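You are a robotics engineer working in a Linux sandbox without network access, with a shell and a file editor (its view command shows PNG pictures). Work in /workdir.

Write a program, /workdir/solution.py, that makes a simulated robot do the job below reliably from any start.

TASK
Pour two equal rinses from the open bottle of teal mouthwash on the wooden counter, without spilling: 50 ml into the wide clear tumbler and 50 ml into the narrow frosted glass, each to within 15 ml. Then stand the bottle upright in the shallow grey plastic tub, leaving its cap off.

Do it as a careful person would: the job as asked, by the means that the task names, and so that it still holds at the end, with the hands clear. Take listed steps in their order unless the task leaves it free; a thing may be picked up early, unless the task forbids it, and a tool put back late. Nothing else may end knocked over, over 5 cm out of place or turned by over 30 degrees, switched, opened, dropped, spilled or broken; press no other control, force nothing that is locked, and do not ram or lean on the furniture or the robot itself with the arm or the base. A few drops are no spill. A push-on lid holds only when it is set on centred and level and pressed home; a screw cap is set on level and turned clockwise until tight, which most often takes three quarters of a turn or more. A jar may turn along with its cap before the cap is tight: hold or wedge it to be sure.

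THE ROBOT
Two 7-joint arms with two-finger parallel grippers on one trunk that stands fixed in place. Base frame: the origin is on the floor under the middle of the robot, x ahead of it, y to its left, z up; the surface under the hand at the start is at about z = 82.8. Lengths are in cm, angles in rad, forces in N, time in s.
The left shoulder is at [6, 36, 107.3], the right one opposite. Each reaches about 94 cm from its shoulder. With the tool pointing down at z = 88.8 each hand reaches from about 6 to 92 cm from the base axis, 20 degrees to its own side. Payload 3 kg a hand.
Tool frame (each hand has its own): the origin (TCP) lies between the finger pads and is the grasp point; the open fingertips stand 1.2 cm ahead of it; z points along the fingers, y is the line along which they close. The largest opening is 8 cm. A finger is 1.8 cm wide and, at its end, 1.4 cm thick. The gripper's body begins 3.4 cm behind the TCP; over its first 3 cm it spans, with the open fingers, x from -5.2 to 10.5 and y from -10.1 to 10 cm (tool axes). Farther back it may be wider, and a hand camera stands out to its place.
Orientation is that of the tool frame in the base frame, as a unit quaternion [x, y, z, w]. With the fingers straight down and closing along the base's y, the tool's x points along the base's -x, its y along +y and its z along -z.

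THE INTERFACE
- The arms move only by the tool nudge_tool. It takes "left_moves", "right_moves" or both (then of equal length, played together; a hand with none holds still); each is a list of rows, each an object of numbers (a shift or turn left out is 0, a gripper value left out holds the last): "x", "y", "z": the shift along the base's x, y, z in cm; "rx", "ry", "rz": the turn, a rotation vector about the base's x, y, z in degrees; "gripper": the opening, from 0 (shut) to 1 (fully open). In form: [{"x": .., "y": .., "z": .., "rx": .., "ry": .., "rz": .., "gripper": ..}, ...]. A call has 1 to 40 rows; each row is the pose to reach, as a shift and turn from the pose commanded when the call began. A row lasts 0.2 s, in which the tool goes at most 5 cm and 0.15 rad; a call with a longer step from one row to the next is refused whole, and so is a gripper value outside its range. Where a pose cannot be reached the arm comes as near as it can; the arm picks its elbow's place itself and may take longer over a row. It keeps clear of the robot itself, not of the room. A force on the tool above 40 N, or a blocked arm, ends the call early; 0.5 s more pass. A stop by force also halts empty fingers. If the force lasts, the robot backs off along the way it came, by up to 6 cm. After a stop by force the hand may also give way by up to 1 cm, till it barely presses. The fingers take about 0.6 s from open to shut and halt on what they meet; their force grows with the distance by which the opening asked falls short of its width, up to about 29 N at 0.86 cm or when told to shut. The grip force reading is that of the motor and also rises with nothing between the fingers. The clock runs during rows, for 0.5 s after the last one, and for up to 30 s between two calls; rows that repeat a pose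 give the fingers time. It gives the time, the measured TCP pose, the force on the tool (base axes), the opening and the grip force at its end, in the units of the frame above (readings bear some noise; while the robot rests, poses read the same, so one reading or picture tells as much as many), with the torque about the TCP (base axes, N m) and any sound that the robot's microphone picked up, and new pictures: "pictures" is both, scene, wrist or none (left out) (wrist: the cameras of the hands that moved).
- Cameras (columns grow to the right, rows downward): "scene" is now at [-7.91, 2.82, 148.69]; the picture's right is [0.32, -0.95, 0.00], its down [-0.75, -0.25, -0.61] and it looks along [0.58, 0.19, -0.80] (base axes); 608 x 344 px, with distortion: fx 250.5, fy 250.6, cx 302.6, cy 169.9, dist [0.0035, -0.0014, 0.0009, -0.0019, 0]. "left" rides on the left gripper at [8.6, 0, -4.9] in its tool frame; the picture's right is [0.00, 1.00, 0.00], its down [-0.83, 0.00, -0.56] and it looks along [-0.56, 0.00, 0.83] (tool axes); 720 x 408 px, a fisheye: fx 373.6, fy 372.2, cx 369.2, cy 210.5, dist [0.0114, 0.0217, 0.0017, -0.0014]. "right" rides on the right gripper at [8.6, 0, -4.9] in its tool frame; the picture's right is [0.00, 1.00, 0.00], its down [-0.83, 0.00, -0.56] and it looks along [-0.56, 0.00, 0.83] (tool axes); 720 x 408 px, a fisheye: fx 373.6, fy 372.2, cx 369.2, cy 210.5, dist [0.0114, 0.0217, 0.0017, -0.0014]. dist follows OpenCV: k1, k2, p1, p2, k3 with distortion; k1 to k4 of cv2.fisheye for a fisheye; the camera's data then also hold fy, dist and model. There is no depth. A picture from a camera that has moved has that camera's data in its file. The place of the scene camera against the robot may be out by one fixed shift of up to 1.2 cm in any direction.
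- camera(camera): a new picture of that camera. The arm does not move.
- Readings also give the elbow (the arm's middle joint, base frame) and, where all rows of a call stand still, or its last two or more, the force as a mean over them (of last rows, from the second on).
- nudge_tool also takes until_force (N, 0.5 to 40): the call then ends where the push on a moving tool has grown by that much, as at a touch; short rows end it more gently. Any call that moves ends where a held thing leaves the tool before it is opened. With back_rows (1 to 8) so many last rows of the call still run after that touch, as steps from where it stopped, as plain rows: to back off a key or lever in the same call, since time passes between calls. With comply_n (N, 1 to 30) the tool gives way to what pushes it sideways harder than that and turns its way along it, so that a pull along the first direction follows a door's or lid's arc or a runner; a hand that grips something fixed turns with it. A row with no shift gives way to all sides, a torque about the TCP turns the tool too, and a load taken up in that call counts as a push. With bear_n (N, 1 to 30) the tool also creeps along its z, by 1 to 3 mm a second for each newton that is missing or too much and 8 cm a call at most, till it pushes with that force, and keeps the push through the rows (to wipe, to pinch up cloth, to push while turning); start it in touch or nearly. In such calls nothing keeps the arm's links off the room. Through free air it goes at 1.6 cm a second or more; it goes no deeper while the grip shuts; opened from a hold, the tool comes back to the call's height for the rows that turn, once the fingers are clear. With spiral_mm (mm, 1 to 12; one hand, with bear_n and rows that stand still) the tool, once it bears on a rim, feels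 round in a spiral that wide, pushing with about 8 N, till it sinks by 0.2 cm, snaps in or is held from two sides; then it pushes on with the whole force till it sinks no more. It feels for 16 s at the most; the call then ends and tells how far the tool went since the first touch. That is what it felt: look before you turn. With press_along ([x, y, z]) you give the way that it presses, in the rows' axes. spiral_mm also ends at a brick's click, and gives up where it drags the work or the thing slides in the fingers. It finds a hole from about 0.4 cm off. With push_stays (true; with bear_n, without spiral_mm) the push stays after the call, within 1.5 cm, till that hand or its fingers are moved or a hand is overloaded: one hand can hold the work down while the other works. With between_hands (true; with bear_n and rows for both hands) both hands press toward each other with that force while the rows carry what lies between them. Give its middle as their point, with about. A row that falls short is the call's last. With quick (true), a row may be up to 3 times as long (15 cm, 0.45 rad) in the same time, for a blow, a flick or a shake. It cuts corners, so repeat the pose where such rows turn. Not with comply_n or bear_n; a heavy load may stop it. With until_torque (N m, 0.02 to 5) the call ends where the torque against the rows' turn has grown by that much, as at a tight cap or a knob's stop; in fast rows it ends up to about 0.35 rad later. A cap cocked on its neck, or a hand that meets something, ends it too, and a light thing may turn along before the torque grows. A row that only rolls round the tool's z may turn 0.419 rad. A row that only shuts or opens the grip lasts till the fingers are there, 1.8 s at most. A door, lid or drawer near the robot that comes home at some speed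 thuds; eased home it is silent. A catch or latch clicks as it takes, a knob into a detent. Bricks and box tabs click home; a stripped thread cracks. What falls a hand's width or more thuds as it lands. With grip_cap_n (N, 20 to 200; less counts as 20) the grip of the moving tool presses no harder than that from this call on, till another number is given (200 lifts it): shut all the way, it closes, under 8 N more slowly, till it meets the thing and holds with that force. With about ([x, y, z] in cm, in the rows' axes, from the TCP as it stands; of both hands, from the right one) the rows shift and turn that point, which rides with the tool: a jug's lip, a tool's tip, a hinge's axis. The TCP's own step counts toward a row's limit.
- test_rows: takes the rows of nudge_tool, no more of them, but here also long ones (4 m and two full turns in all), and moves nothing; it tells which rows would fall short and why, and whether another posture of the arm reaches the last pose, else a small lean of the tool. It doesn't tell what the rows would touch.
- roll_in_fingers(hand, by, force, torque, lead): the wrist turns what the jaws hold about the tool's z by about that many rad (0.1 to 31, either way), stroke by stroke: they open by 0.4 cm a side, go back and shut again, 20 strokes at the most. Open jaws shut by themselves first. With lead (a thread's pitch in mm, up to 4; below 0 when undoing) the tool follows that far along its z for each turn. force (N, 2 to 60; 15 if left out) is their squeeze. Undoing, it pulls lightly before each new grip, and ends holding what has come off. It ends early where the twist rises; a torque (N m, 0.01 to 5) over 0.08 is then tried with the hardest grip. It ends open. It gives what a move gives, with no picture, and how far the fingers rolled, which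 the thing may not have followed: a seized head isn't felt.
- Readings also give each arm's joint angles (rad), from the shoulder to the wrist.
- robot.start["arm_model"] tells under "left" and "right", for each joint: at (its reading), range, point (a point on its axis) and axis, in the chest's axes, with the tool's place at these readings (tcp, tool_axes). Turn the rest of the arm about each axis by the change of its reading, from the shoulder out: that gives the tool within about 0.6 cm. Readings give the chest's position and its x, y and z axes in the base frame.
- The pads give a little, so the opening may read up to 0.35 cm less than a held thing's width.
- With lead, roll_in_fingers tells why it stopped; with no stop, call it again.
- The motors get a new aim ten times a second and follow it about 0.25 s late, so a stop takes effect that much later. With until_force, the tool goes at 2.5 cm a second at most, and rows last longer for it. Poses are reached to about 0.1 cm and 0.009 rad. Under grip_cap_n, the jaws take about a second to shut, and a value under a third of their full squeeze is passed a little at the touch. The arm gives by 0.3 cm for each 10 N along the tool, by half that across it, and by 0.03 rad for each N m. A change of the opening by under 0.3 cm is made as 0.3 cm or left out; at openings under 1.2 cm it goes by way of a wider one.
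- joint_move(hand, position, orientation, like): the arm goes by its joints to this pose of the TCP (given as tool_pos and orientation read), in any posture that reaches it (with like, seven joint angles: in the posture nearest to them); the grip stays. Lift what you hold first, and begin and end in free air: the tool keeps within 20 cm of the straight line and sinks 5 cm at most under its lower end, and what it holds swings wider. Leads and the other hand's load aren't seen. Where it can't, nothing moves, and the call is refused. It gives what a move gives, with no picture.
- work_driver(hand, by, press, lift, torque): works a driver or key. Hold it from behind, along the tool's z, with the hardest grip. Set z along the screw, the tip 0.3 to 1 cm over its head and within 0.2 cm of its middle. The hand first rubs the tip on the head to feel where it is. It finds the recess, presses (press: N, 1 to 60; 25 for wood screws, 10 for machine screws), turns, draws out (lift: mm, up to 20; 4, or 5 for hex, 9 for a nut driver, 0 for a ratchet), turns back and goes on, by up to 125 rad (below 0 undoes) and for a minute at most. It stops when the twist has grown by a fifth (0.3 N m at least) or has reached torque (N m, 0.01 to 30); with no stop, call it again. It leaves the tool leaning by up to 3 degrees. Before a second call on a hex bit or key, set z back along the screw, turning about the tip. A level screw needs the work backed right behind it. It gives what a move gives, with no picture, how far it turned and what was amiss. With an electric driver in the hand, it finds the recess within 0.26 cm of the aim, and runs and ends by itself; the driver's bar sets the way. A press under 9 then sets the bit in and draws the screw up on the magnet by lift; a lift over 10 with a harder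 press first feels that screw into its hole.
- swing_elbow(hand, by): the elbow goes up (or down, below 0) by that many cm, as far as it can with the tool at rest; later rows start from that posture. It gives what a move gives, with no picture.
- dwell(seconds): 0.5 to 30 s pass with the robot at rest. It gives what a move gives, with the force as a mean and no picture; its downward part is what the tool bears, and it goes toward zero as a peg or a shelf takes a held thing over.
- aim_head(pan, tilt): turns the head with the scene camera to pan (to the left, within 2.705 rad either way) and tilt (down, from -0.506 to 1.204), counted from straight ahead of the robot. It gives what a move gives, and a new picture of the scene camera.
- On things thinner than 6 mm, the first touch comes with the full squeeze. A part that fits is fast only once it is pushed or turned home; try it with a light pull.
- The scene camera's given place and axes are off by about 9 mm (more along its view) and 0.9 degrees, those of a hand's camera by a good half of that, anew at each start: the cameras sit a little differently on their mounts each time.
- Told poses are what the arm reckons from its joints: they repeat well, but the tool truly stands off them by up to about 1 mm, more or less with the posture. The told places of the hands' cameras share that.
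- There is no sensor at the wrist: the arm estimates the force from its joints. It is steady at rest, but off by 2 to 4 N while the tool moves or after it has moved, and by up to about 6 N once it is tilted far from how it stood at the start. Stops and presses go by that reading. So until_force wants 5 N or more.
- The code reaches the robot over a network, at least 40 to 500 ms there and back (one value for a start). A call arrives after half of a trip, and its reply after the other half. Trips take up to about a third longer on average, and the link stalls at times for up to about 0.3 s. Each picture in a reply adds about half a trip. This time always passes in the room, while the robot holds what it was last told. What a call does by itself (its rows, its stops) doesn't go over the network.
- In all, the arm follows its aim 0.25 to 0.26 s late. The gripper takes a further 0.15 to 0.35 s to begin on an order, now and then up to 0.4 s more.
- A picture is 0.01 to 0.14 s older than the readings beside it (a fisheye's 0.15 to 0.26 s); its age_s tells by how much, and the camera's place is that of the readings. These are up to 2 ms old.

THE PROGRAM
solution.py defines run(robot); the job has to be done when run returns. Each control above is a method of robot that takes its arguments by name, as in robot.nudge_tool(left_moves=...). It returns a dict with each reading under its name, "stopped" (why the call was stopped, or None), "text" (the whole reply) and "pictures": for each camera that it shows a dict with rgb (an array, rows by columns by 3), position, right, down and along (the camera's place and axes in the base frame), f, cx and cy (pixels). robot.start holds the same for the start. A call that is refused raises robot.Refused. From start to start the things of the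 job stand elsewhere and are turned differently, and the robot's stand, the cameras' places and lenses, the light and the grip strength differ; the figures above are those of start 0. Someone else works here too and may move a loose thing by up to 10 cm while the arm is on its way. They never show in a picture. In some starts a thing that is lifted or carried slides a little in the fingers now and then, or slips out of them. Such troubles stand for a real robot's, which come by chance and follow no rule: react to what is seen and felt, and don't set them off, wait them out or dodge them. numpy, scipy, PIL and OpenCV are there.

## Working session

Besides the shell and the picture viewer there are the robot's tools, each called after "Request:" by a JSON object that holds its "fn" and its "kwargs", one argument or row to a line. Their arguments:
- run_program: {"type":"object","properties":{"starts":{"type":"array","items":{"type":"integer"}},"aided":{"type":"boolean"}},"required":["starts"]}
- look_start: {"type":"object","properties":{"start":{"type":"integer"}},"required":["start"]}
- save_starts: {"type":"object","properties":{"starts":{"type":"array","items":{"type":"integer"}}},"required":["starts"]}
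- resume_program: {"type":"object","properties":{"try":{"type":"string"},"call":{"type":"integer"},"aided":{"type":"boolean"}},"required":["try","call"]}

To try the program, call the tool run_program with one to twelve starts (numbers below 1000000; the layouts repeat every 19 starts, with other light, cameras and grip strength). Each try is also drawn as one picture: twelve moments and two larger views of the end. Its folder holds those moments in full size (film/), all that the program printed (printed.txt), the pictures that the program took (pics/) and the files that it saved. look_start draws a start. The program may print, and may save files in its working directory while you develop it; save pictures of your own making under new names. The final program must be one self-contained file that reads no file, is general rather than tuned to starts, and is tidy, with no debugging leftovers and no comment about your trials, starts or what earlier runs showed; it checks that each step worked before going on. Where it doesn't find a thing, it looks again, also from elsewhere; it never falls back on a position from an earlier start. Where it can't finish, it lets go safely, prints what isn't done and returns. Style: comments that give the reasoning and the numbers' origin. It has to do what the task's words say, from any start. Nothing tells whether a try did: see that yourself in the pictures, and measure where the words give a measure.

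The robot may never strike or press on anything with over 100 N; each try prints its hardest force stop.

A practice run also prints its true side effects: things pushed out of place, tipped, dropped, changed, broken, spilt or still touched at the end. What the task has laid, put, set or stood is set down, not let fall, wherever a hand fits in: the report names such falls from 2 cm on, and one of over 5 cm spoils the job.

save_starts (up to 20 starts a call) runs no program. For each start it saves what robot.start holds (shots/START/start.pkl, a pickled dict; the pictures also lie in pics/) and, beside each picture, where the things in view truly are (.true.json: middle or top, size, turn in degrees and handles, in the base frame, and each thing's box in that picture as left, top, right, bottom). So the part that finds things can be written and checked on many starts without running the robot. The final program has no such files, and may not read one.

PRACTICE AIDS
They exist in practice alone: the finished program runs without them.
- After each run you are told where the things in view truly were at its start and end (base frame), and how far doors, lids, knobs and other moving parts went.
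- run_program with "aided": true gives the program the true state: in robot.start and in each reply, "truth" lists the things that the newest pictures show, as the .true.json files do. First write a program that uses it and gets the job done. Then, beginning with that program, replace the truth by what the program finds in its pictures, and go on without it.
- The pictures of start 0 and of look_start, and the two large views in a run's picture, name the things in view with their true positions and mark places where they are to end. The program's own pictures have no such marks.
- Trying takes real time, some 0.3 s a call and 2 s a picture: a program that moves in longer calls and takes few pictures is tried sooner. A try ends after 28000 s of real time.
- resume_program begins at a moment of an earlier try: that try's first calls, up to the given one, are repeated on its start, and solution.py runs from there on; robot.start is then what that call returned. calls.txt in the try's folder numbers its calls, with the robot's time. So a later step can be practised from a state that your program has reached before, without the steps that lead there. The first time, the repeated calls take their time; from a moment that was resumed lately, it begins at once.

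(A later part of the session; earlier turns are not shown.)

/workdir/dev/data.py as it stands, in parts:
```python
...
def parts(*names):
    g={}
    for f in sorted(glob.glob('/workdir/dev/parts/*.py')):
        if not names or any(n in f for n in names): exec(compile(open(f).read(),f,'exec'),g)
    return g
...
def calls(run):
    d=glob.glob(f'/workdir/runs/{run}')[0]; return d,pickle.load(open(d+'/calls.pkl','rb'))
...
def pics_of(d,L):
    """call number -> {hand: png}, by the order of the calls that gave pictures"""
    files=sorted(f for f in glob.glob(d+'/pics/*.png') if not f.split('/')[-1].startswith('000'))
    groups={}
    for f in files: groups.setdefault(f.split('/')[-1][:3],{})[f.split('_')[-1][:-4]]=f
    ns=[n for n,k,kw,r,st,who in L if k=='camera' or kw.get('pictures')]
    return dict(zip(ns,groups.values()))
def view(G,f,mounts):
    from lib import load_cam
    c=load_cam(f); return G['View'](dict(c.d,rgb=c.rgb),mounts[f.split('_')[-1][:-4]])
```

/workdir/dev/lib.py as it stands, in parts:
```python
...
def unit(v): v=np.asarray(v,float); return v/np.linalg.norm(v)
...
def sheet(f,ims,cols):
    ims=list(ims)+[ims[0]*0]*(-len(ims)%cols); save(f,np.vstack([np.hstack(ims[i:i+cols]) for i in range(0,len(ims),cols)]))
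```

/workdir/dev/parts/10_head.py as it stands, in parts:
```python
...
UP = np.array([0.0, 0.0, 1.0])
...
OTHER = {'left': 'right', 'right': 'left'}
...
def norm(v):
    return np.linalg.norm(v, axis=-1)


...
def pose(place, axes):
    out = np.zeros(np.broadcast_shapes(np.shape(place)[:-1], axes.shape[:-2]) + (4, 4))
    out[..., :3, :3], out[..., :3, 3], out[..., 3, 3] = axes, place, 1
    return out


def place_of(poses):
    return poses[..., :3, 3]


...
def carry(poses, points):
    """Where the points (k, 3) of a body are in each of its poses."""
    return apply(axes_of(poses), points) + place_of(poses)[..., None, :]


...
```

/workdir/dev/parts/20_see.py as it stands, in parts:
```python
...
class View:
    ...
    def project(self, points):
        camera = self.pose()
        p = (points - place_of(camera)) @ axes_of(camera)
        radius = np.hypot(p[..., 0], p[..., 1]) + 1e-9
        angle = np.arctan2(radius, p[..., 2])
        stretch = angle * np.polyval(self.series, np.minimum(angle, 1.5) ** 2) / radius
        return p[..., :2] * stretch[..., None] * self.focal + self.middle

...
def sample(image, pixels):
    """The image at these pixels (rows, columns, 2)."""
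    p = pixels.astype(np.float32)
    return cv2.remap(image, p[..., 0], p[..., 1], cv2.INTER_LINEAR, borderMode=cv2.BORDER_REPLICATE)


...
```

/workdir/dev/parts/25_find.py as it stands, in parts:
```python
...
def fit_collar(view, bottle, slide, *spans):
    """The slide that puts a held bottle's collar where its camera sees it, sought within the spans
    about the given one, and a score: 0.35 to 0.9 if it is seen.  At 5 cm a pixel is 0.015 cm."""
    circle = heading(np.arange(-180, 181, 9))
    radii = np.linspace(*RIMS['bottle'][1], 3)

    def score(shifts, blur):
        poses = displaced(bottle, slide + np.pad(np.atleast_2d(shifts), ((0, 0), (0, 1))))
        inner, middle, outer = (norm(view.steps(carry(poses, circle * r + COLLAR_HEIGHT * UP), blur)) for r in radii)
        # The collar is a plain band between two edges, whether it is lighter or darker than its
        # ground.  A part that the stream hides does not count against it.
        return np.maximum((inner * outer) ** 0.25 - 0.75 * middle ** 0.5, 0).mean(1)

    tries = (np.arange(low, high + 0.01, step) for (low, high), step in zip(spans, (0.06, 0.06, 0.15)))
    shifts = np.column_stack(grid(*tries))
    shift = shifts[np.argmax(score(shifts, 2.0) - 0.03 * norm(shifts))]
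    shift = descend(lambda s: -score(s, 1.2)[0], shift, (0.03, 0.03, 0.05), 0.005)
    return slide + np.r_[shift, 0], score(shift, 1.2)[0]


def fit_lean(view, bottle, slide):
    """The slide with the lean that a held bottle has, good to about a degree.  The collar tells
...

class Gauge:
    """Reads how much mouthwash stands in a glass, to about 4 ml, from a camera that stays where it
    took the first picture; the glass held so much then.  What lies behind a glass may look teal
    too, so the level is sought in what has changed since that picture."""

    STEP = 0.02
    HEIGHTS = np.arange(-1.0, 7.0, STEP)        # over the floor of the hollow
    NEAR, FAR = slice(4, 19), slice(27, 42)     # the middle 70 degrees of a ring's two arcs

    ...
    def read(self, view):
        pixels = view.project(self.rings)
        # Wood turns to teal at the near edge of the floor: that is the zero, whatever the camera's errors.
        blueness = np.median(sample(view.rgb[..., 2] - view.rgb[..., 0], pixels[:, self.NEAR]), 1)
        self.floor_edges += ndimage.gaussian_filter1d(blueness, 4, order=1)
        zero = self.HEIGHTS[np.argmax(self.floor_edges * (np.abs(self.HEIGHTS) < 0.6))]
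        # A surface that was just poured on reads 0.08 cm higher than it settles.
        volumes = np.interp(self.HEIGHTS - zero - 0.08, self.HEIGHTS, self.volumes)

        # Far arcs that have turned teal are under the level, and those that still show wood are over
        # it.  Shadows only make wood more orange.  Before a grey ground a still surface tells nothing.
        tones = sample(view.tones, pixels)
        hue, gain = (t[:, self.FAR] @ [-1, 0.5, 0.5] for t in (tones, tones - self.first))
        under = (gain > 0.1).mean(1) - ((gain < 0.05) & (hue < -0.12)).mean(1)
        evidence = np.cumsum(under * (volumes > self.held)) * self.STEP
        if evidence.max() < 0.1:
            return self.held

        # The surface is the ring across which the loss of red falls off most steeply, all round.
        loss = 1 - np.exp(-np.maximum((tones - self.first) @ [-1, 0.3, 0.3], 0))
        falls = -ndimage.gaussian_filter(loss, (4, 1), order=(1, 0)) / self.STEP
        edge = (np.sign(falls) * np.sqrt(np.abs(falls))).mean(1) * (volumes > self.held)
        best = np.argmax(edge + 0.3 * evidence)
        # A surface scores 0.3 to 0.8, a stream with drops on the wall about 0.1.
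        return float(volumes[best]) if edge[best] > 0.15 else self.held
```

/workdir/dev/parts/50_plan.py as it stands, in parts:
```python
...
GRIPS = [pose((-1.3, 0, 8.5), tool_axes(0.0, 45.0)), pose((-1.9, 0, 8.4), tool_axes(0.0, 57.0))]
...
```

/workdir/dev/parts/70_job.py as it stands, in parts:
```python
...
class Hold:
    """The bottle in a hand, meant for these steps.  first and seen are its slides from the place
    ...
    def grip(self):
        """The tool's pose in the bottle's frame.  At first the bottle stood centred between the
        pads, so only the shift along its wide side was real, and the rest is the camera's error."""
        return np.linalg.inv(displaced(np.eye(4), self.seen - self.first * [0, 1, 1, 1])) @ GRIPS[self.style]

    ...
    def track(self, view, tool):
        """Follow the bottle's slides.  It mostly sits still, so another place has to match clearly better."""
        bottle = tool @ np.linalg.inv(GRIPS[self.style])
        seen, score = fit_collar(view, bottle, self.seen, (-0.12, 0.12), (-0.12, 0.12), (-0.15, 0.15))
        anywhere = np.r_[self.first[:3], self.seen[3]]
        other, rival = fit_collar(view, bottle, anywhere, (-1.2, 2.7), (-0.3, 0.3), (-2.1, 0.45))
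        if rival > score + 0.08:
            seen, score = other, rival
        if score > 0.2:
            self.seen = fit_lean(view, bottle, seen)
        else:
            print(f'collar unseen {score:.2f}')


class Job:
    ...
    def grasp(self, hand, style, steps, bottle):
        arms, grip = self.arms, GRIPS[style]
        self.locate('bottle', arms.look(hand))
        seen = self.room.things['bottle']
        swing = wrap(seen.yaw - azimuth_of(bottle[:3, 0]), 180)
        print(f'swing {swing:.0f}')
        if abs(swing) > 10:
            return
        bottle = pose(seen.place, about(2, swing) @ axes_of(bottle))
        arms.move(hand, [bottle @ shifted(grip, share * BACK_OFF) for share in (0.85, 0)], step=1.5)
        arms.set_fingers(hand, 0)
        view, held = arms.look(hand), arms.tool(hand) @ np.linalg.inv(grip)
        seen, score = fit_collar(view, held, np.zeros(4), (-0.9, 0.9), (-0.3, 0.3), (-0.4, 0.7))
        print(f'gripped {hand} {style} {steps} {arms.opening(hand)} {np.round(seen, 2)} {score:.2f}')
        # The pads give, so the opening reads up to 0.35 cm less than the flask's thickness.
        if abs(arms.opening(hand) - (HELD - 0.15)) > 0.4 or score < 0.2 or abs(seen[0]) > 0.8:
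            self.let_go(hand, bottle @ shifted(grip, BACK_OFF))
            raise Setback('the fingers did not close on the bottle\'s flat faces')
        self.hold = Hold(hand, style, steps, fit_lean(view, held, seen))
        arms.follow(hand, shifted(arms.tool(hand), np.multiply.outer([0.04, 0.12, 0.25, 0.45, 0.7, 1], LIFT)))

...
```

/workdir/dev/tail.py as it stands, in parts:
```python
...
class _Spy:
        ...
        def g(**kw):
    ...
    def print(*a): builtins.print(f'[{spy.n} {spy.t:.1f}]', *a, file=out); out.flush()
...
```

View /tmp/m.png

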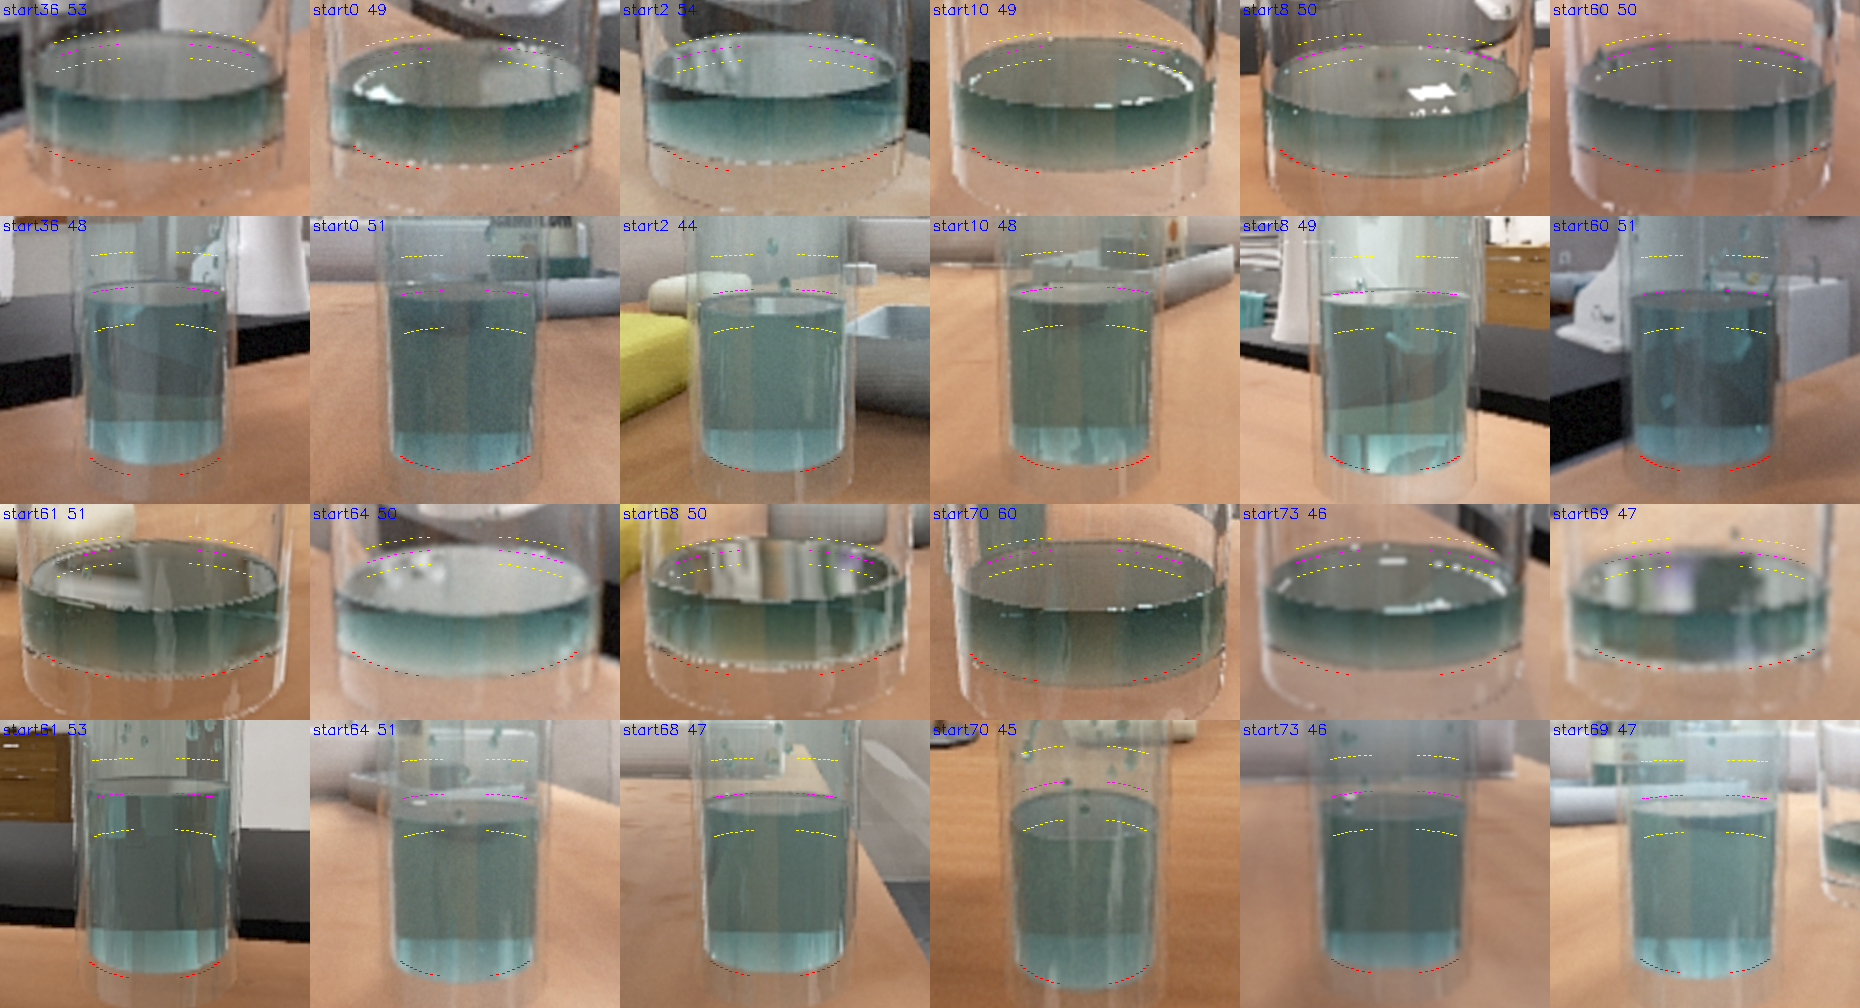

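```bash
cd /workdir/dev; sed -n '/80 145.3/,/133 224/p' ../runs/013_start60/log.txt | cut -c1-120; echo; sed -n '/56 96.7/,/109 169/p' ../runs/013_start64/log.txt | cut -c1-120; echo; grep "tumbler" ../runs/013_start70/log.txt | cut -c1-120; grep "tumbler" ../runs/013_start36/log.txt | cut -c1-120; cat t32.py
```

```text
[80 145.3] The tumbler holds 50 ml.
[82 147.6] advance glass ['tumbler', 'glass', 'tub'] slid 0.05 [-0.09 -0.04  0.02 -1.  ]
[87 160.2] locate glass [-0.07 -0.02  0.  ] 0.81
[90 164.3] locate glass [ 0.05 -0.08  0.  ] 0.81
[94 169.4] glass tilt 80.2 (onset 83.2) level 0.0 flow 0.0 slid 0.39
[95 170.8] glass tilt 81.8 (onset 83.2) level 0.0 flow 0.0 slid 0.37
[96 172.2] glass tilt 84.3 (onset 83.2) level 0.0 flow 0.0 slid 0.38
[98 174.4] The glass holds 0 ml.
[99 174.4] collar unseen 0.18
[101 177.4] advance glass ['tumbler', 'glass', 'tub'] slid 0.25 [ -0.75  -0.08  -0.06 -11.75]
[106 187.5] locate glass [0.05 0.09 0.  ] 0.80
[109 191.4] locate glass [ 0.01 -0.12  0.  ] 0.78
[113 196.4] glass tilt 80.2 (onset 83.2) level 0.0 flow 0.0 slid 0.47
[113 196.4] collar unseen 0.20
[114 197.8] glass tilt 82.2 (onset 83.2) level 0.0 flow 0.0 slid 0.47
[114 197.8] collar unseen 0.19
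[115 199.4] glass tilt 84.2 (onset 83.2) level 0.0 flow 0.0 slid 0.47
[116 200.8] glass tilt 84.8 (onset 83.2) level 0.0 flow 0.0 slid 0.51
[117 202.2] glass tilt 87.7 (onset 83.2) level 5.8 flow 2.1 slid 0.45
[118 203.9] glass tilt 89.5 (onset 83.2) level 19.1 flow 6.2 slid 0.42
[120 206.1] The glass holds 26 ml.
[121 206.1] collar unseen 0.16
[123 209.1] advance glass ['tumbler', 'glass', 'tub'] slid 3.29 [  1.77  -0.15  -1.34 -15.75]
[132 222.0] set down False [0.13 0.01 0.75] [ -0.63  -0.11  -0.77 -14.  ]
[133 224.8]    STOP stopped in row 7 (right hand): the force on the tool changed by as much as was a

[56 96.7] locate glass [-0.44  0.71  0.  ] 0.17
[56 96.7] Setback: the glass is not where it was.
[67 114.2] advance glass ['tumbler', 'glass', 'tub'] slid 0.16 [-0.02 -0.15 -0.02  0.  ]
[70 122.7] locate glass [-0.22 -0.26  0.  ] 0.83
[73 126.8] locate glass [-0.   -0.02  0.  ] 0.85
[77 130.6] glass tilt 79.9 (onset 82.9) level 0.0 flow 0.0 slid 0.22
[78 131.7] glass tilt 81.9 (onset 82.9) level 0.0 flow 0.0 slid 0.10
[79 132.8] glass tilt 83.9 (onset 82.9) level 0.0 flow 0.0 slid 0.10
[80 133.8] glass tilt 85.8 (onset 82.9) level 17.2 flow 8.0 slid 0.21
[81 134.9] glass tilt 89.4 (onset 82.9) level 17.2 flow 8.0 slid 0.26
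[82 136.0] glass tilt 90.0 (onset 82.9) level 17.2 flow -0.0 slid 0.24
[83 137.1] glass tilt 91.7 (onset 82.9) level 25.6 flow 3.8 slid 0.20
[85 139.0] The glass holds 33 ml.
[86 139.0] collar unseen 0.18
[88 141.4] advance glass ['tumbler', 'glass', 'tub'] slid 0.05 [-0.18 -0.04  0.07 -2.25]
[93 150.2] locate glass [0.03 0.04 0.  ] 0.82
[96 155.1] locate glass [ 0.05 -0.06  0.  ] 0.85
[100 160.1] glass tilt 84.6 (onset 87.6) level 32.7 flow 0.0 slid 0.15
[101 161.1] glass tilt 85.3 (onset 87.6) level 32.7 flow -0.0 slid 0.14
[102 162.2] glass tilt 86.4 (onset 87.6) level 32.7 flow 0.0 slid 0.09
[103 163.3] glass tilt 89.0 (onset 87.6) level 32.7 flow -0.0 slid 0.11
[104 164.4] glass tilt 90.6 (onset 87.6) level 32.7 flow -0.0 slid 0.08
[105 165.5] glass tilt 92.0 (onset 87.6) level 38.4 flow 2.6 slid 0.13
[105 165.5] collar unseen 0.19
[106 166.6] glass tilt 92.6 (onset 87.6) level 42.9 flow 4.6 slid 0.13
[107 167.7] glass tilt 93.1 (onset 87.6) level 47.9 flow 4.3 slid 0.12
[109 169.4] The glass holds 51 ml.

[44 104.5] gripped right 0 ['tumbler', 'glass', 'tub'] 4.14 [-0.02 -0.12  0.23  0.  ] 0.60
[46 107.2] advance tumbler ['tumbler', 'glass', 'tub'] slid 0.04 [-0.03 -0.03 -0.    0.  ]
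[49 117.1] locate tumbler [ 0.29 -0.18  0.  ] 0.98
[52 122.9] locate tumbler [-0.02  0.02  0.  ] 0.97
[56 128.6] tumbler tilt 73.5 (onset 76.5) level 0.0 flow 0.0 slid 0.28
[57 130.3] tumbler tilt 72.9 (onset 76.5) level 0.0 flow 0.0 slid 0.06
[58 132.1] tumbler tilt 75.0 (onset 76.5) level 0.0 flow 0.0 slid 0.06
[59 133.8] tumbler tilt 76.9 (onset 76.5) level 0.0 flow 0.0 slid 0.05
[60 135.4] tumbler tilt 78.9 (onset 76.5) level 0.0 flow 0.0 slid 0.07
[61 137.1] tumbler tilt 80.6 (onset 76.5) level 17.0 flow 5.2 slid 0.08
[62 138.8] tumbler tilt 83.2 (onset 76.5) level 23.2 flow 6.8 slid 0.13
[63 140.6] tumbler tilt 86.0 (onset 76.5) level 35.0 flow 5.2 slid 0.19
[64 142.3] tumbler tilt 87.7 (onset 76.5) level 39.9 flow 4.8 slid 0.22
[65 144.0] tumbler tilt 88.3 (onset 76.5) level 47.6 flow 3.7 slid 0.19
[67 146.2] The tumbler holds 60 ml.
[69 149.1] advance glass ['tumbler', 'glass', 'tub'] slid 0.10 [-0.08  0.02  0.02  0.25]
[91 194.2] advance tub ['tumbler', 'glass', 'tub'] slid 0.07 [-0.03  0.02 -0.06  0.  ]
[114 236.2] inspect tumbler left
[26 67.2] gripped left 0 ['tumbler', 'glass', 'tub'] 4.1 [0.03 0.12 0.01 0.  ] 0.59
[28 69.9] advance tumbler ['tumbler', 'glass', 'tub'] slid 0.10 [ 0.  -0.   0.1  0. ]
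[32 84.3] locate tumbler [-0.13 -0.02  0.  ] 0.91
[35 90.0] locate tumbler [-0.04 -0.07  0.  ] 0.94
[39 96.2] tumbler tilt 73.1 (onset 76.1) level 0.0 flow 0.0 slid 0.49
[40 98.0] tumbler tilt 74.9 (onset 76.1) level 0.0 flow 0.0 slid 0.49
[41 99.8] tumbler tilt 76.8 (onset 76.1) level 0.0 flow 0.0 slid 0.49
[42 101.5] tumbler tilt 79.0 (onset 76.1) level 0.0 flow 0.0 slid 0.49
[43 103.3] tumbler tilt 80.3 (onset 76.1) level 12.9 flow 3.7 slid 0.51
[44 105.2] tumbler tilt 82.9 (onset 76.1) level 26.0 flow 7.0 slid 0.51
[45 106.9] tumbler tilt 84.0 (onset 76.1) level 38.5 flow 7.1 slid 0.47
[47 109.2] The tumbler holds 39 ml.
[49 112.3] tumbler tilt 78.5 (onset 81.5) level 38.5 flow 0.0 slid 0.56
[50 114.1] tumbler tilt 79.5 (onset 81.5) level 40.6 flow 0.4 slid 0.56
[51 115.8] tumbler tilt 79.9 (onset 81.5) level 40.6 flow 0.6 slid 0.59
[52 117.5] tumbler tilt 80.8 (onset 81.5) level 40.6 flow -0.0 slid 0.57
[53 119.3] tumbler tilt 81.6 (onset 81.5) level 40.6 flow 0.0 slid 0.55
[54 121.0] tumbler tilt 83.0 (onset 81.5) level 40.6 flow -0.0 slid 0.54
[55 122.8] tumbler tilt 82.9 (onset 81.5) level 42.0 flow 0.4 slid 0.56
[56 124.5] tumbler tilt 83.8 (onset 81.5) level 46.9 flow 1.8 slid 0.53
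[57 126.3] tumbler tilt 84.3 (onset 81.5) level 51.9 flow 2.8 slid 0.54
[59 128.6] The tumbler holds 53 ml.
[61 131.3] advance glass ['tumbler', 'glass', 'tub'] slid 0.56 [-0.03 -0.18 -0.11 -7.  ]
[83 169.4] advance tub ['tumbler', 'glass', 'tub'] slid 0.56 [-0.05 -0.15 -0.13 -7.25]
[106 207.3] inspect tumbler right
# holding camera pictures with the tracked collar drawn
from data import *
G=parts(); globals().update(G)
ims=[]
for a in sys.argv[2:]:
    s,n=a.split(':'); n=int(n)
    d,L=calls(f'{sys.argv[1]}_start{s}'); P=pics_of(d,L)
    i=[k for k,l in enumerate(L) if l[0]==n][0]; hold=L[i+1][4]['hold']; h=hold['hand']
    v=view(G,P[n][h],L[i][4]['mounts']); im=cv2.imread(P[n][h]); B=displaced(L[i+1][4]['tools'][h]@np.linalg.inv(GRIPS[hold['style']]),hold['seen'])
    for r in RIMS['bottle'][1]:
        for p in v.project(carry(B,heading(np.arange(0,360,15))*r+COLLAR_HEIGHT*UP)): cv2.circle(im,tuple(p.round().astype(int).tolist()),1,(0,255,0),-1)
    im=im[:,150:590].copy(); cv2.putText(im,a,(5,20),0,.6,(0,0,255),2); ims.append(im)
rows=[np.hstack(ims[i:i+4]+[np.zeros_like(ims[0])]*(4-len(ims[i:i+4]))) for i in range(0,len(ims),4)]
cv2.imwrite('/tmp/m.png',np.vstack(rows))
```

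```bash
cd /workdir/dev; python t32.py 013 60:90 60:95 60:96 60:99 60:101 60:113 60:118 60:121 64:82 64:83 64:86 64:105; cat t19.py | head -30
```

```text
from data import *
G=parts(); globals().update(G)
d,L=calls(sys.argv[1]); lo,hi=map(int,sys.argv[2:4])
for i,(n,k,kw,r,st,who) in enumerate(L[:-1]):
    if not lo<=n<=hi or k=='test_rows': continue
    nx=L[i+1][4]; hold=nx['hold']; b=tr(r,'bottle')
    if not hold or not b: continue
    h=hold['hand']; tool=nx['tools'][h]
    if k=='nudge_tool': tool=pose(r[h+'_tool_pos'],Rotation.from_quat(r[h+'_orientation']).as_matrix())
    else: tool=st['tools'][h]
    B=tool@np.linalg.inv(hold['grip']); B0=tool@np.linalg.inv(GRIPS[hold['style']])
    print(n,k[:5],who[1:3],r.get('time_s'),'true mid',((b['centre']-place_of(tool))@axes_of(tool)).round(2),'est',((carry(B,7.3*UP[None])[0]-place_of(tool))@axes_of(tool)).round(2),'tilt true',b['tilt'],'est %.1f nominal %.1f'%tuple(np.degrees(np.arccos([B[2,2],B0[2,2]]))),r.get(h+'_gripper_width'),r.get(h+'_grasp_force'))
```

View /tmp/m.png

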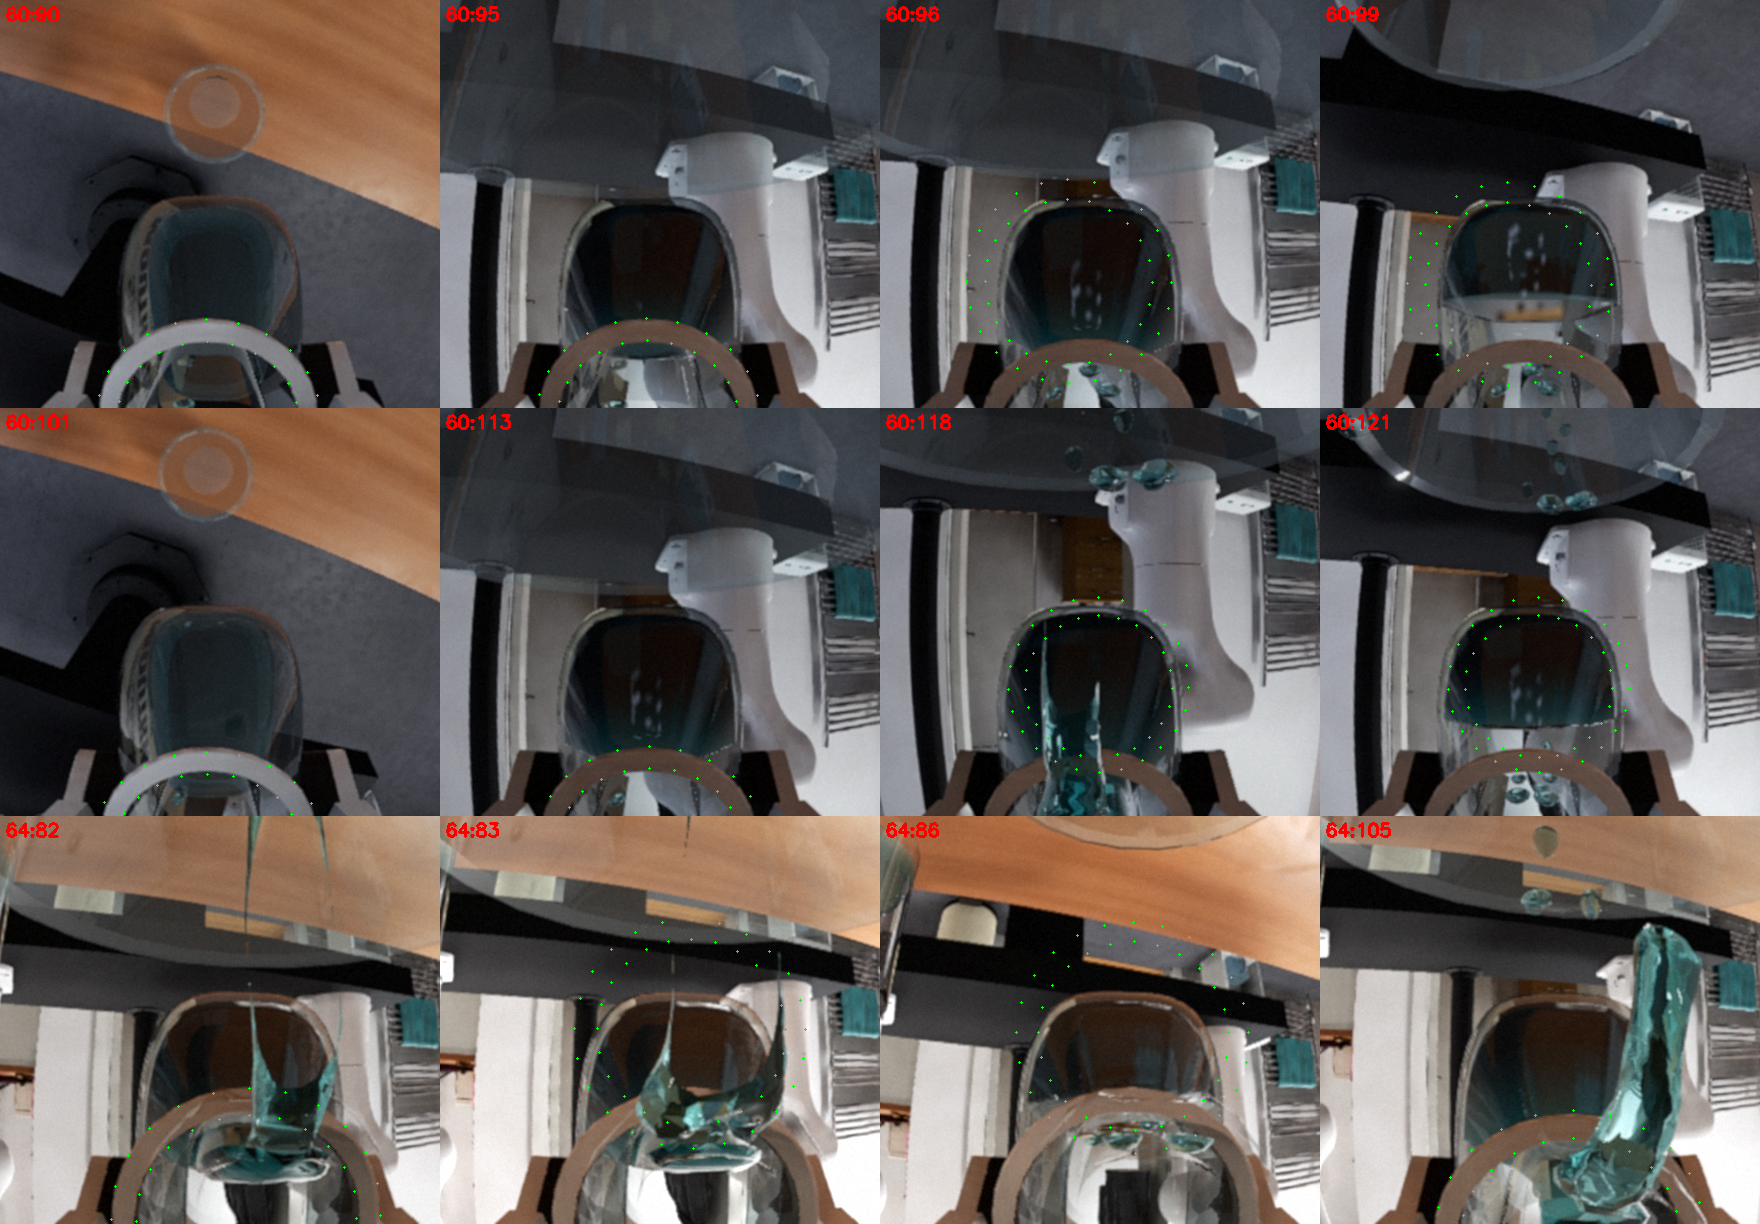

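```bash
cd /workdir/dev; cat t41.py; echo ------; cat t42.py; nproc
```

```text
# collar scores: at the true place and the best one elsewhere
from data import *
G=parts(); globals().update(G)
from multiprocessing import Pool
def one(d):
    d,L=calls(d.split('/')[-1]); P=pics_of(d,L); out=[]
    for i,(n,k,kw,r,st,who) in enumerate(L[:-1]):
        hold=L[i+1][4]['hold']; b=tr(r,'bottle')
        if not hold or not b or n not in P or hold['hand'] not in P[n]: continue
        h=hold['hand']; tool=pose(r[h+'_tool_pos'],Rotation.from_quat(r[h+'_orientation']).as_matrix()) if h+'_tool_pos' in r else st['tools'][h]
        out.append(dict(run=d.split('/')[-1],n=n,f=P[n][h],mounts=st['mounts'],tool=tool,style=hold['style'],hand=h,first='grasp' in who[:2],centre=b['centre'],tilt=b['tilt'],who=who[1:3]))
    return out
if __name__=='__main__':
    R=sum(map(one,sorted(glob.glob('/workdir/runs/01[12]*'))),[]); pickle.dump(R,open('held2.pkl','wb')); print(len(R))
------
from data import *
import time
G=parts(); globals().update(G)
for a in sys.argv[2:]:
    k,v=a.split('='); G[k]=float(v)
from multiprocessing import Pool
R=pickle.load(open('held2.pkl','rb'))
def one(run):
    E=[]; msgs=[]
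    for r in R:
        if r['run']!=run: continue
        v=view(G,r['f'],r['mounts']); B0=r['tool']@np.linalg.inv(GRIPS[r['style']]); t=time.time()
        if r['first']: seen,sc=fit_collar(v,B0,np.zeros(4),(-.9,.9),(-.3,.3),(-.4,.7)); H=Hold(r['hand'],r['style'],[],fit_lean(v,B0,seen)); G['SC']=(sc,)
        else: H.track(v,r['tool'])
        t=time.time()-t
        B=r['tool']@np.linalg.inv(H.grip()); e=(carry(B,7.3*UP[None])[0]-r['centre'])@axes_of(B); de=tilt_of(B)-r['tilt']
        E.append((norm(e),de,max(G['SC']),t))
        if norm(e)>.6 or abs(de)>4 or max(G['SC'])<.25: msgs.append(f"   {r['n']} err {e.round(2)} tilt {r['tilt']} {de:.1f} sc {np.round(G['SC'],2)}")
    E=np.array(E); return '%s pos %.2f %.2f lean %.1f %.1f score %.2f t %.2f'%(run,np.sqrt((E[:,0]**2).mean()),E[:,0].max(),np.sqrt((E[:,1]**2).mean()),np.abs(E[:,1]).max(),E[:,2].min(),E[:,3].mean())+''.join('\n'+m for m in msgs[:5])
import fnmatch
with Pool(2) as p: print('\n'.join(p.map(one,[x for x in sorted({r['run'] for r in R}) if fnmatch.fnmatch(x,sys.argv[1])],1)))
2
```

```bash
cd /workdir/dev; sed -i 's#01\[12\]\*#01[123]*#' t41.py; python t41.py; python - <<'EOF'
p='parts/25_find.py'; s=open(p).read()
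s=s.replace('''        # The collar is a plain band between two edges, whether it is lighter or darker than its
        # ground.  A part that the stream hides does not count against it.
        return np.maximum((inner * outer) ** 0.25 - 0.75 * middle ** 0.5, 0).mean(1)
''','''        # The collar is a plain band between two edges, whether it is lighter or darker than its
        # ground.  A part that the stream hides does not count against it, and up to two thirds
        # of its 40 pieces may lie outside the picture.
        match = np.maximum((inner * outer) ** 0.25 - 0.75 * middle ** 0.5, 0)
        return match.sum(1) / np.maximum((inner * outer > 0).sum(1), 14)
''')
open(p,'w').write(s)
EOF
cat > t49.py <<'EOF'
# scores at the true collar (local fit from the truth-consistent previous lock) and the best rival away from it
from data import *
G=parts(); globals().update(G)
from multiprocessing import Pool
R=pickle.load(open('held2.pkl','rb'))
def one(run):
    out=[]
    for r in R:
        if r['run']!=run: continue
        v=view(G,r['f'],r['mounts']); B0=r['tool']@np.linalg.inv(GRIPS[r['style']])
        if r['first']:
            seen,sc=fit_collar(v,B0,np.zeros(4),(-.9,.9),(-.3,.3),(-.4,.7)); H=Hold(r['hand'],r['style'],[],fit_lean(v,B0,seen)); out.append((run,r['n'],'first',sc,0,0,0,0,r['tilt'],seen)); continue
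        seen,sc=fit_collar(v,B0,H.seen,(-.12,.12),(-.12,.12),(-.15,.15))
        other,rival=fit_collar(v,B0,np.r_[H.first[:3],H.seen[3]],(-1.2,2.7),(-.3,.3),(-2.1,.45)); prev=H.seen; errs=[]; c=[]
        for s in (seen,other) if norm((other-seen)[:3])>.1 else (seen,):
            H.seen=fit_lean(v,B0,s); B=r['tool']@np.linalg.inv(H.grip()); errs.append(norm(carry(B,7.3*UP[None])[0]-r['centre'])); c.append(H.seen)
        k=int(np.argmin(errs)); H.seen=c[k]
        out.append((run,r['n'],'same' if len(c)==1 else 'jump' if k else 'stay',sc,rival,norm((other-prev)[:3]),errs[0],errs[-1],r['tilt'],other-prev))
    return out
with Pool(2) as p: O=sum(p.map(one,sorted({r['run'] for r in R}),1),[])
pickle.dump(O,open('/tmp/O.pkl','wb'))
EOF
time python t49.py
```

```text
1556
real	3m43.889s
user	6m46.718s
sys	0m30.899s
```

```bash
cd /workdir/dev; python - <<'EOF'
import pickle,numpy as np
O=pickle.load(open('/tmp/O.pkl','rb'))
from collections import Counter
print(Counter(o[2] for o in O))
f=np.array([o[3] for o in O if o[2]=='first']); print('first',np.percentile(f,[0,5,50,100]).round(2))
s=np.array([max(o[3],o[4]) for o in O if o[2]=='same']); print('same',np.percentile(s,[0,.5,2,5,50,100]).round(2))
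print('false rivals (err>0.6)')
for o in sorted((o for o in O if o[2]=='stay' and o[7]>.6),key=lambda o:o[3]-o[4])[:14]: print(o[0],o[1],'local %.2f rival %.2f dist %.2f err %.2f %.2f tilt %s'%o[3:9],o[9].round(2))
print('true jumps')
J=[o for o in O if o[2]=='jump' and o[6]-o[7]>.25]
for o in sorted(J,key=lambda o:o[4]-o[3])[:12]: print(o[0],o[1],'local %.2f rival %.2f dist %.2f err %.2f %.2f tilt %s'%o[3:9],o[9].round(2))
print('largest true jumps')
for o in sorted(J,key=lambda o:-o[5])[:6]: print(o[0],o[1],'local %.2f rival %.2f dist %.2f err %.2f %.2f tilt %s'%o[3:9],o[9].round(2))
print('in pour')
for o in sorted((o for o in J if o[8]>55),key=lambda o:-o[5])[:8]: print(o[0],o[1],'local %.2f rival %.2f dist %.2f err %.2f %.2f tilt %s'%o[3:9],o[9].round(2))
print('worst'); 
for o in sorted((o for o in O if o[2]!='first'),key=lambda o:-min(o[6],o[7]))[:8]: print(o[0],o[1],o[2],'local %.2f rival %.2f dist %.2f err %.2f %.2f tilt %s'%o[3:9],o[9].round(2))
EOF
```

```text
Counter({'same': 1389, 'first': 73, 'jump': 58, 'stay': 36})
first [0.81 0.84 0.99 1.21]
same [0.42 0.48 0.51 0.54 0.76 1.19]
false rivals (err>0.6)
013_start8 61 local 0.56 rival 0.50 dist 0.64 err 0.11 0.65 tilt 78 [-0.08  0.08 -0.63  0.  ]
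011_start5 43 local 0.52 rival 0.46 dist 0.74 err 0.10 0.75 tilt 84 [-0.29 -0.2  -0.65  0.  ]
true jumps
012_start48 43 local 0.61 rival 0.64 dist 0.03 err 0.43 0.04 tilt 79 [-0.02 -0.02 -0.02  0.  ]
012_start21 110 local 0.48 rival 0.70 dist 0.28 err 0.68 0.37 tilt 77 [-0.26 -0.03  0.1   0.  ]
013_start60 169 local 0.59 rival 0.97 dist 0.73 err 0.73 0.04 tilt 1 [ 0.04  0.03 -0.73  0.  ]
012_start31 32 local 0.59 rival 1.03 dist 1.03 err 1.25 0.12 tilt 21 [-0.32  0.04 -0.97  0.  ]
011_start5 109 local 0.28 rival 0.72 dist 0.45 err 0.43 0.11 tilt 4 [ 0.44  0.03 -0.08  0.  ]
013_start60 172 local 0.56 rival 0.99 dist 0.53 err 0.90 0.07 tilt 2 [-0.   -0.02 -0.53  0.  ]
011_start7 58 local 0.29 rival 0.74 dist 0.35 err 0.42 0.13 tilt 26 [-0.33 -0.01 -0.14  0.  ]
013_start2 33 local 0.27 rival 0.73 dist 1.03 err 0.50 0.05 tilt 7 [ 0.95  0.09 -0.4   0.  ]
011_start6 147 local 0.58 rival 1.07 dist 0.61 err 0.80 0.08 tilt 9 [-0.21 -0.01 -0.57  0.  ]
011_start2 33 local 0.29 rival 0.80 dist 0.28 err 0.50 0.20 tilt 2 [ 0.24  0.04 -0.14  0.  ]
011_start2 35 local 0.25 rival 0.76 dist 0.47 err 0.57 0.20 tilt 3 [ 0.41  0.03 -0.21  0.  ]
012_start36 150 local 0.25 rival 0.77 dist 0.95 err 1.37 0.40 tilt 30 [ 0.9  -0.16 -0.27  0.  ]
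largest true jumps
013_start8 28 local 0.32 rival 1.14 dist 2.17 err 2.19 0.16 tilt 1 [-0.04 -0.07 -2.17  0.  ]
011_start8 28 local 0.63 rival 1.15 dist 1.06 err 0.72 0.12 tilt 1 [ 0.09  0.06 -1.05  0.  ]
013_start2 33 local 0.27 rival 0.73 dist 1.03 err 0.50 0.05 tilt 7 [ 0.95  0.09 -0.4   0.  ]
012_start31 32 local 0.59 rival 1.03 dist 1.03 err 1.25 0.12 tilt 21 [-0.32  0.04 -0.97  0.  ]
012_start36 221 local 0.25 rival 0.87 dist 1.02 err 1.07 0.27 tilt 6 [ 1.   -0.06 -0.24  0.  ]
012_start31 143 local 0.39 rival 0.98 dist 1.01 err 1.08 0.15 tilt 4 [-0.34 -0.17 -0.93  0.  ]
in pour
012_start21 110 local 0.48 rival 0.70 dist 0.28 err 0.68 0.37 tilt 77 [-0.26 -0.03  0.1   0.  ]
012_start48 43 local 0.61 rival 0.64 dist 0.03 err 0.43 0.04 tilt 79 [-0.02 -0.02 -0.02  0.  ]
worst
011_start10 142 same local 0.66 rival 0.66 dist 0.09 err 0.52 0.52 tilt 92 [ 0.   -0.02  0.09  0.  ]
011_start10 144 same local 0.64 rival 0.64 dist 0.15 err 0.51 0.51 tilt 93 [0.05 0.02 0.14 0.  ]
011_start10 140 same local 0.68 rival 0.68 dist 0.05 err 0.48 0.48 tilt 89 [-0.02  0.04  0.    0.  ]
011_start10 143 jump local 0.64 rival 0.65 dist 0.16 err 0.57 0.46 tilt 92 [-0.04 -0.   -0.16  0.  ]
012_start36 158 same local 0.90 rival 0.90 dist 0.10 err 0.44 0.44 tilt 1 [-0.    0.1   0.03  0.  ]
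013_start64 83 same local 0.43 rival 0.43 dist 0.04 err 0.44 0.44 tilt 91 [-0.01 -0.04  0.01  0.  ]
011_start4 101 same local 0.88 rival 0.88 dist 0.11 err 0.43 0.43 tilt 1 [-0.06  0.05 -0.08  0.  ]
013_start64 51 same local 0.81 rival 0.81 dist 0.11 err 0.42 0.42 tilt 28 [-0.   -0.   -0.11  0.  ]
```

```bash
cd /workdir/dev; python - <<'EOF'
p='parts/25_find.py'; s=open(p).read()
s=s.replace("and a score: 0.35 to 0.9 if it is seen.","and a score: 0.45 to 1.2 if it is seen.")
open(p,'w').write(s)
p='parts/70_job.py'; s=open(p).read()
s=s.replace('''(-1.2, 2.7), (-0.3, 0.3), (-2.1, 0.45))
        if rival > score + 0.08:
            seen, score = other, rival
        if score > 0.2:
            self.seen = fit_lean(view, bottle, seen)
        else:
            print(f'collar unseen {score:.2f}')
''','''(-1.2, 2.7), (-0.3, 0.3), (-2.7, 0.45))
        if rival > score + 0.15:
            seen, score = other, rival
        if score > 0.35:
            self.seen = fit_lean(view, bottle, seen)
''')
s=s.replace("or score < 0.2 or abs(seen[0])","or score < 0.35 or abs(seen[0])")
open(p,'w').write(s)
EOF
cat > t50.py <<'EOF'
# watcher pictures, rectified close, with gauge rings: t50.py RUN lo hi
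from data import *
from lib import *
G=parts(); globals().update(G)
ims=[]
for a in sys.argv[1:]:
  run,lo,hi=a.split(':'); lo,hi=int(lo),int(hi); ppc=22
  d,L=calls(run); P=pics_of(d,L)
  for i,(n,k,kw,r,st,who) in enumerate(L):
    if lo<=n<=hi and n in P and st['hold']:
        h=OTHER[st['hold']['hand']]
        if h not in P[n]: continue
        name=st['todo'][0]; v=view(G,P[n][h],st['mounts']); p=st['things'][name][0]
        cam=place_of(v.pose()); away=unit((p-cam)*[1,1,0]); side=np.cross(away,UP); dirn=unit(p+3*UP-cam); up=np.cross(side,dirn)
        U,W=np.meshgrid(np.arange(-5,5,1/ppc),np.arange(6,-5.5,-1/ppc)); im=(255*(sample(v.rgb,v.project(p+3*UP+U[...,None]*side+W[...,None]*up))/255)**.7).astype(np.uint8)
        cv2.putText(im,f'{n} {L[i+1][4]["poured"][name]:.0f}',(2,14),0,.5,(255,255,0)); ims.append(im)
  print(np.degrees(np.arcsin(-dirn[2])),norm(p-cam))
sheet('/tmp/m.png',ims,8)
EOF
python t50.py 013_start70:60:67 013_start70:54:54 013_start64:78:85 013_start64:75:75
```

```text
30.070851442562123 43.73768988292331
30.055698873617896 43.736297368591046
29.414339202088993 36.35182161004797
29.488260691077276 36.37650418704087
```

View /tmp/m.png

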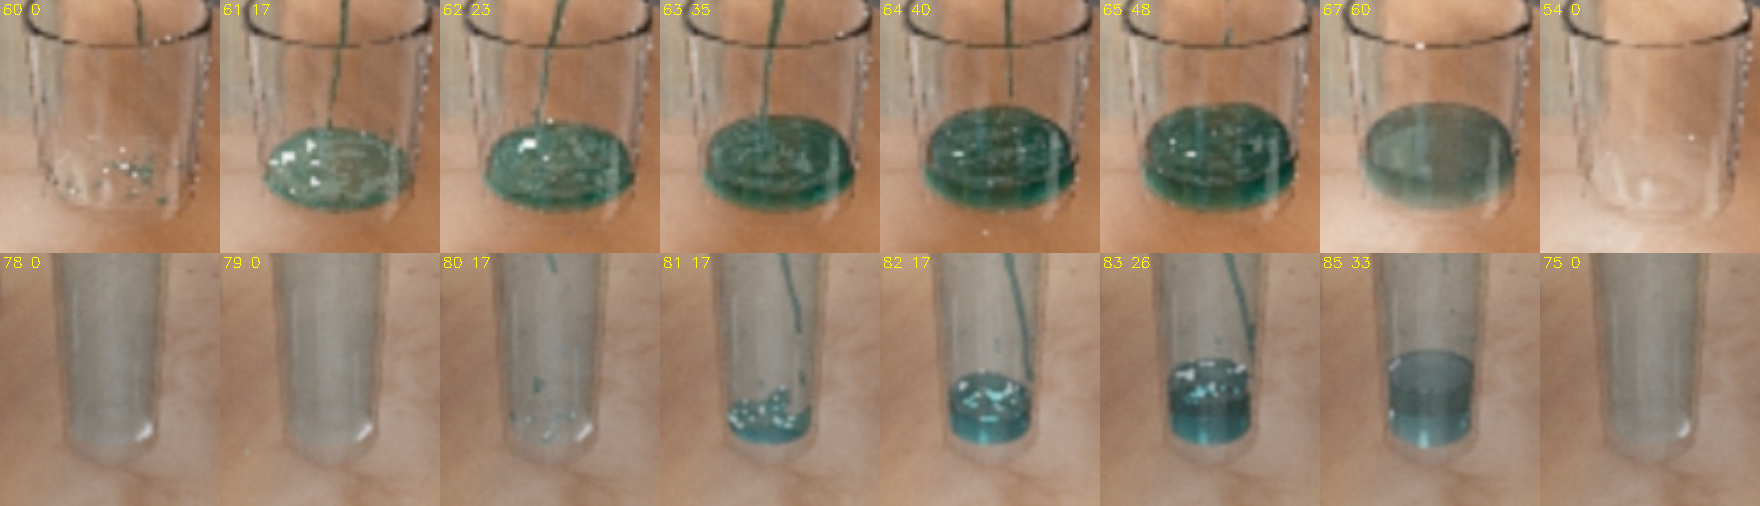

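```bash
cd /workdir/dev; cat > doses2.py <<'EOF'
from data import *
from lib import *
G=parts(); globals().update(G)
def sessions(run):
    """one per Gauge: baseline + readings (kind 'live'/'still')"""
    d,L=calls(run); P=pics_of(d,L); out=[]
    for n,k,kw,r,st,who in L:
        if 'fill' in who and n in P and 'track' not in who:
            h=OTHER[st['hold']['hand']]; name=st['todo'][0]
            if 'dose' not in who: out.append(dict(name=name,place=st['things'][name][0],held=st['poured'][name],ns=[n],files=[P[n][h]],mounts=st['mounts'],run=run,still=[True]))
            else: out[-1]['ns'].append(n); out[-1]['files'].append(P[n][h]); out[-1]['still'].append(k=='camera')
    return out
def views(s): return [view(G,f,s['mounts']) for f in s['files']]
EOF
cat > t51.py <<'EOF'
from doses2 import *
import inspect
src=open('parts/25_find.py').read(); src=src[src.index('class Gauge'):].replace("        # A surface scores","        self.dbg=dict(zero=zero,falls=falls,edge=edge,evidence=evidence,best=best,loss=loss,volumes=volumes)\n        # A surface scores"); exec(src,G); Gauge=G['Gauge']
ims=[]
for a in sys.argv[1:]:
    run,i=a.split(':'); s=sessions(run)[int(i)]; V=views(s); g=Gauge(s['name'],s['place'],V[0],s['held'])
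    for n,v in zip(s['ns'][1:],V[1:]):
        g.dbg=None; r=g.read(v); D=g.dbg
        if D:
            print(n,'%.0f zero %.2f h %.2f edge %.2f near-best %.2f far-best %.2f'%(r,D['zero'],g.HEIGHTS[D['best']],D['edge'][D['best']],g.HEIGHTS[np.argmax(D['falls'][:,g.NEAR].mean(1))],g.HEIGHTS[np.argmax(D['falls'][:,g.FAR].mean(1))]))
            im=np.repeat(np.clip(D['loss'][::-1][130:]*400,0,255).astype(np.uint8),4,1); im=np.dstack([im]*3); im[399-130-D['best'],:14]=(255,0,0); cv2.putText(im,f'{n} {r:.0f}',(2,14),0,.5,(255,255,0)); ims.append(im)
sheet('/tmp/m.png',ims,8)
EOF
python t51.py 013_start70:0 013_start69:0
```

```text
61 17 zero -0.06 h 0.52 edge 0.54 near-best 4.16 far-best 0.36
62 23 zero -0.06 h 0.70 edge 0.63 near-best 4.38 far-best 0.62
63 35 zero -0.08 h 1.02 edge 0.64 near-best 4.72 far-best 1.06
64 40 zero -0.06 h 1.18 edge 0.52 near-best 5.14 far-best 1.50
65 48 zero -0.08 h 1.38 edge 0.57 near-best 5.24 far-best 1.62
67 60 zero -0.06 h 1.76 edge 0.53 near-best 5.34 far-best 1.74
43 12 zero 0.22 h 0.66 edge 0.21 near-best 4.42 far-best 0.64
44 19 zero 0.22 h 0.86 edge 0.45 near-best 4.42 far-best 0.74
45 31 zero 0.22 h 1.20 edge 0.69 near-best 4.98 far-best 1.32
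46 43 zero 0.22 h 1.54 edge 0.77 near-best 5.14 far-best 1.62
48 47 zero 0.22 h 1.66 edge 0.55 near-best 5.26 far-best 1.68
```

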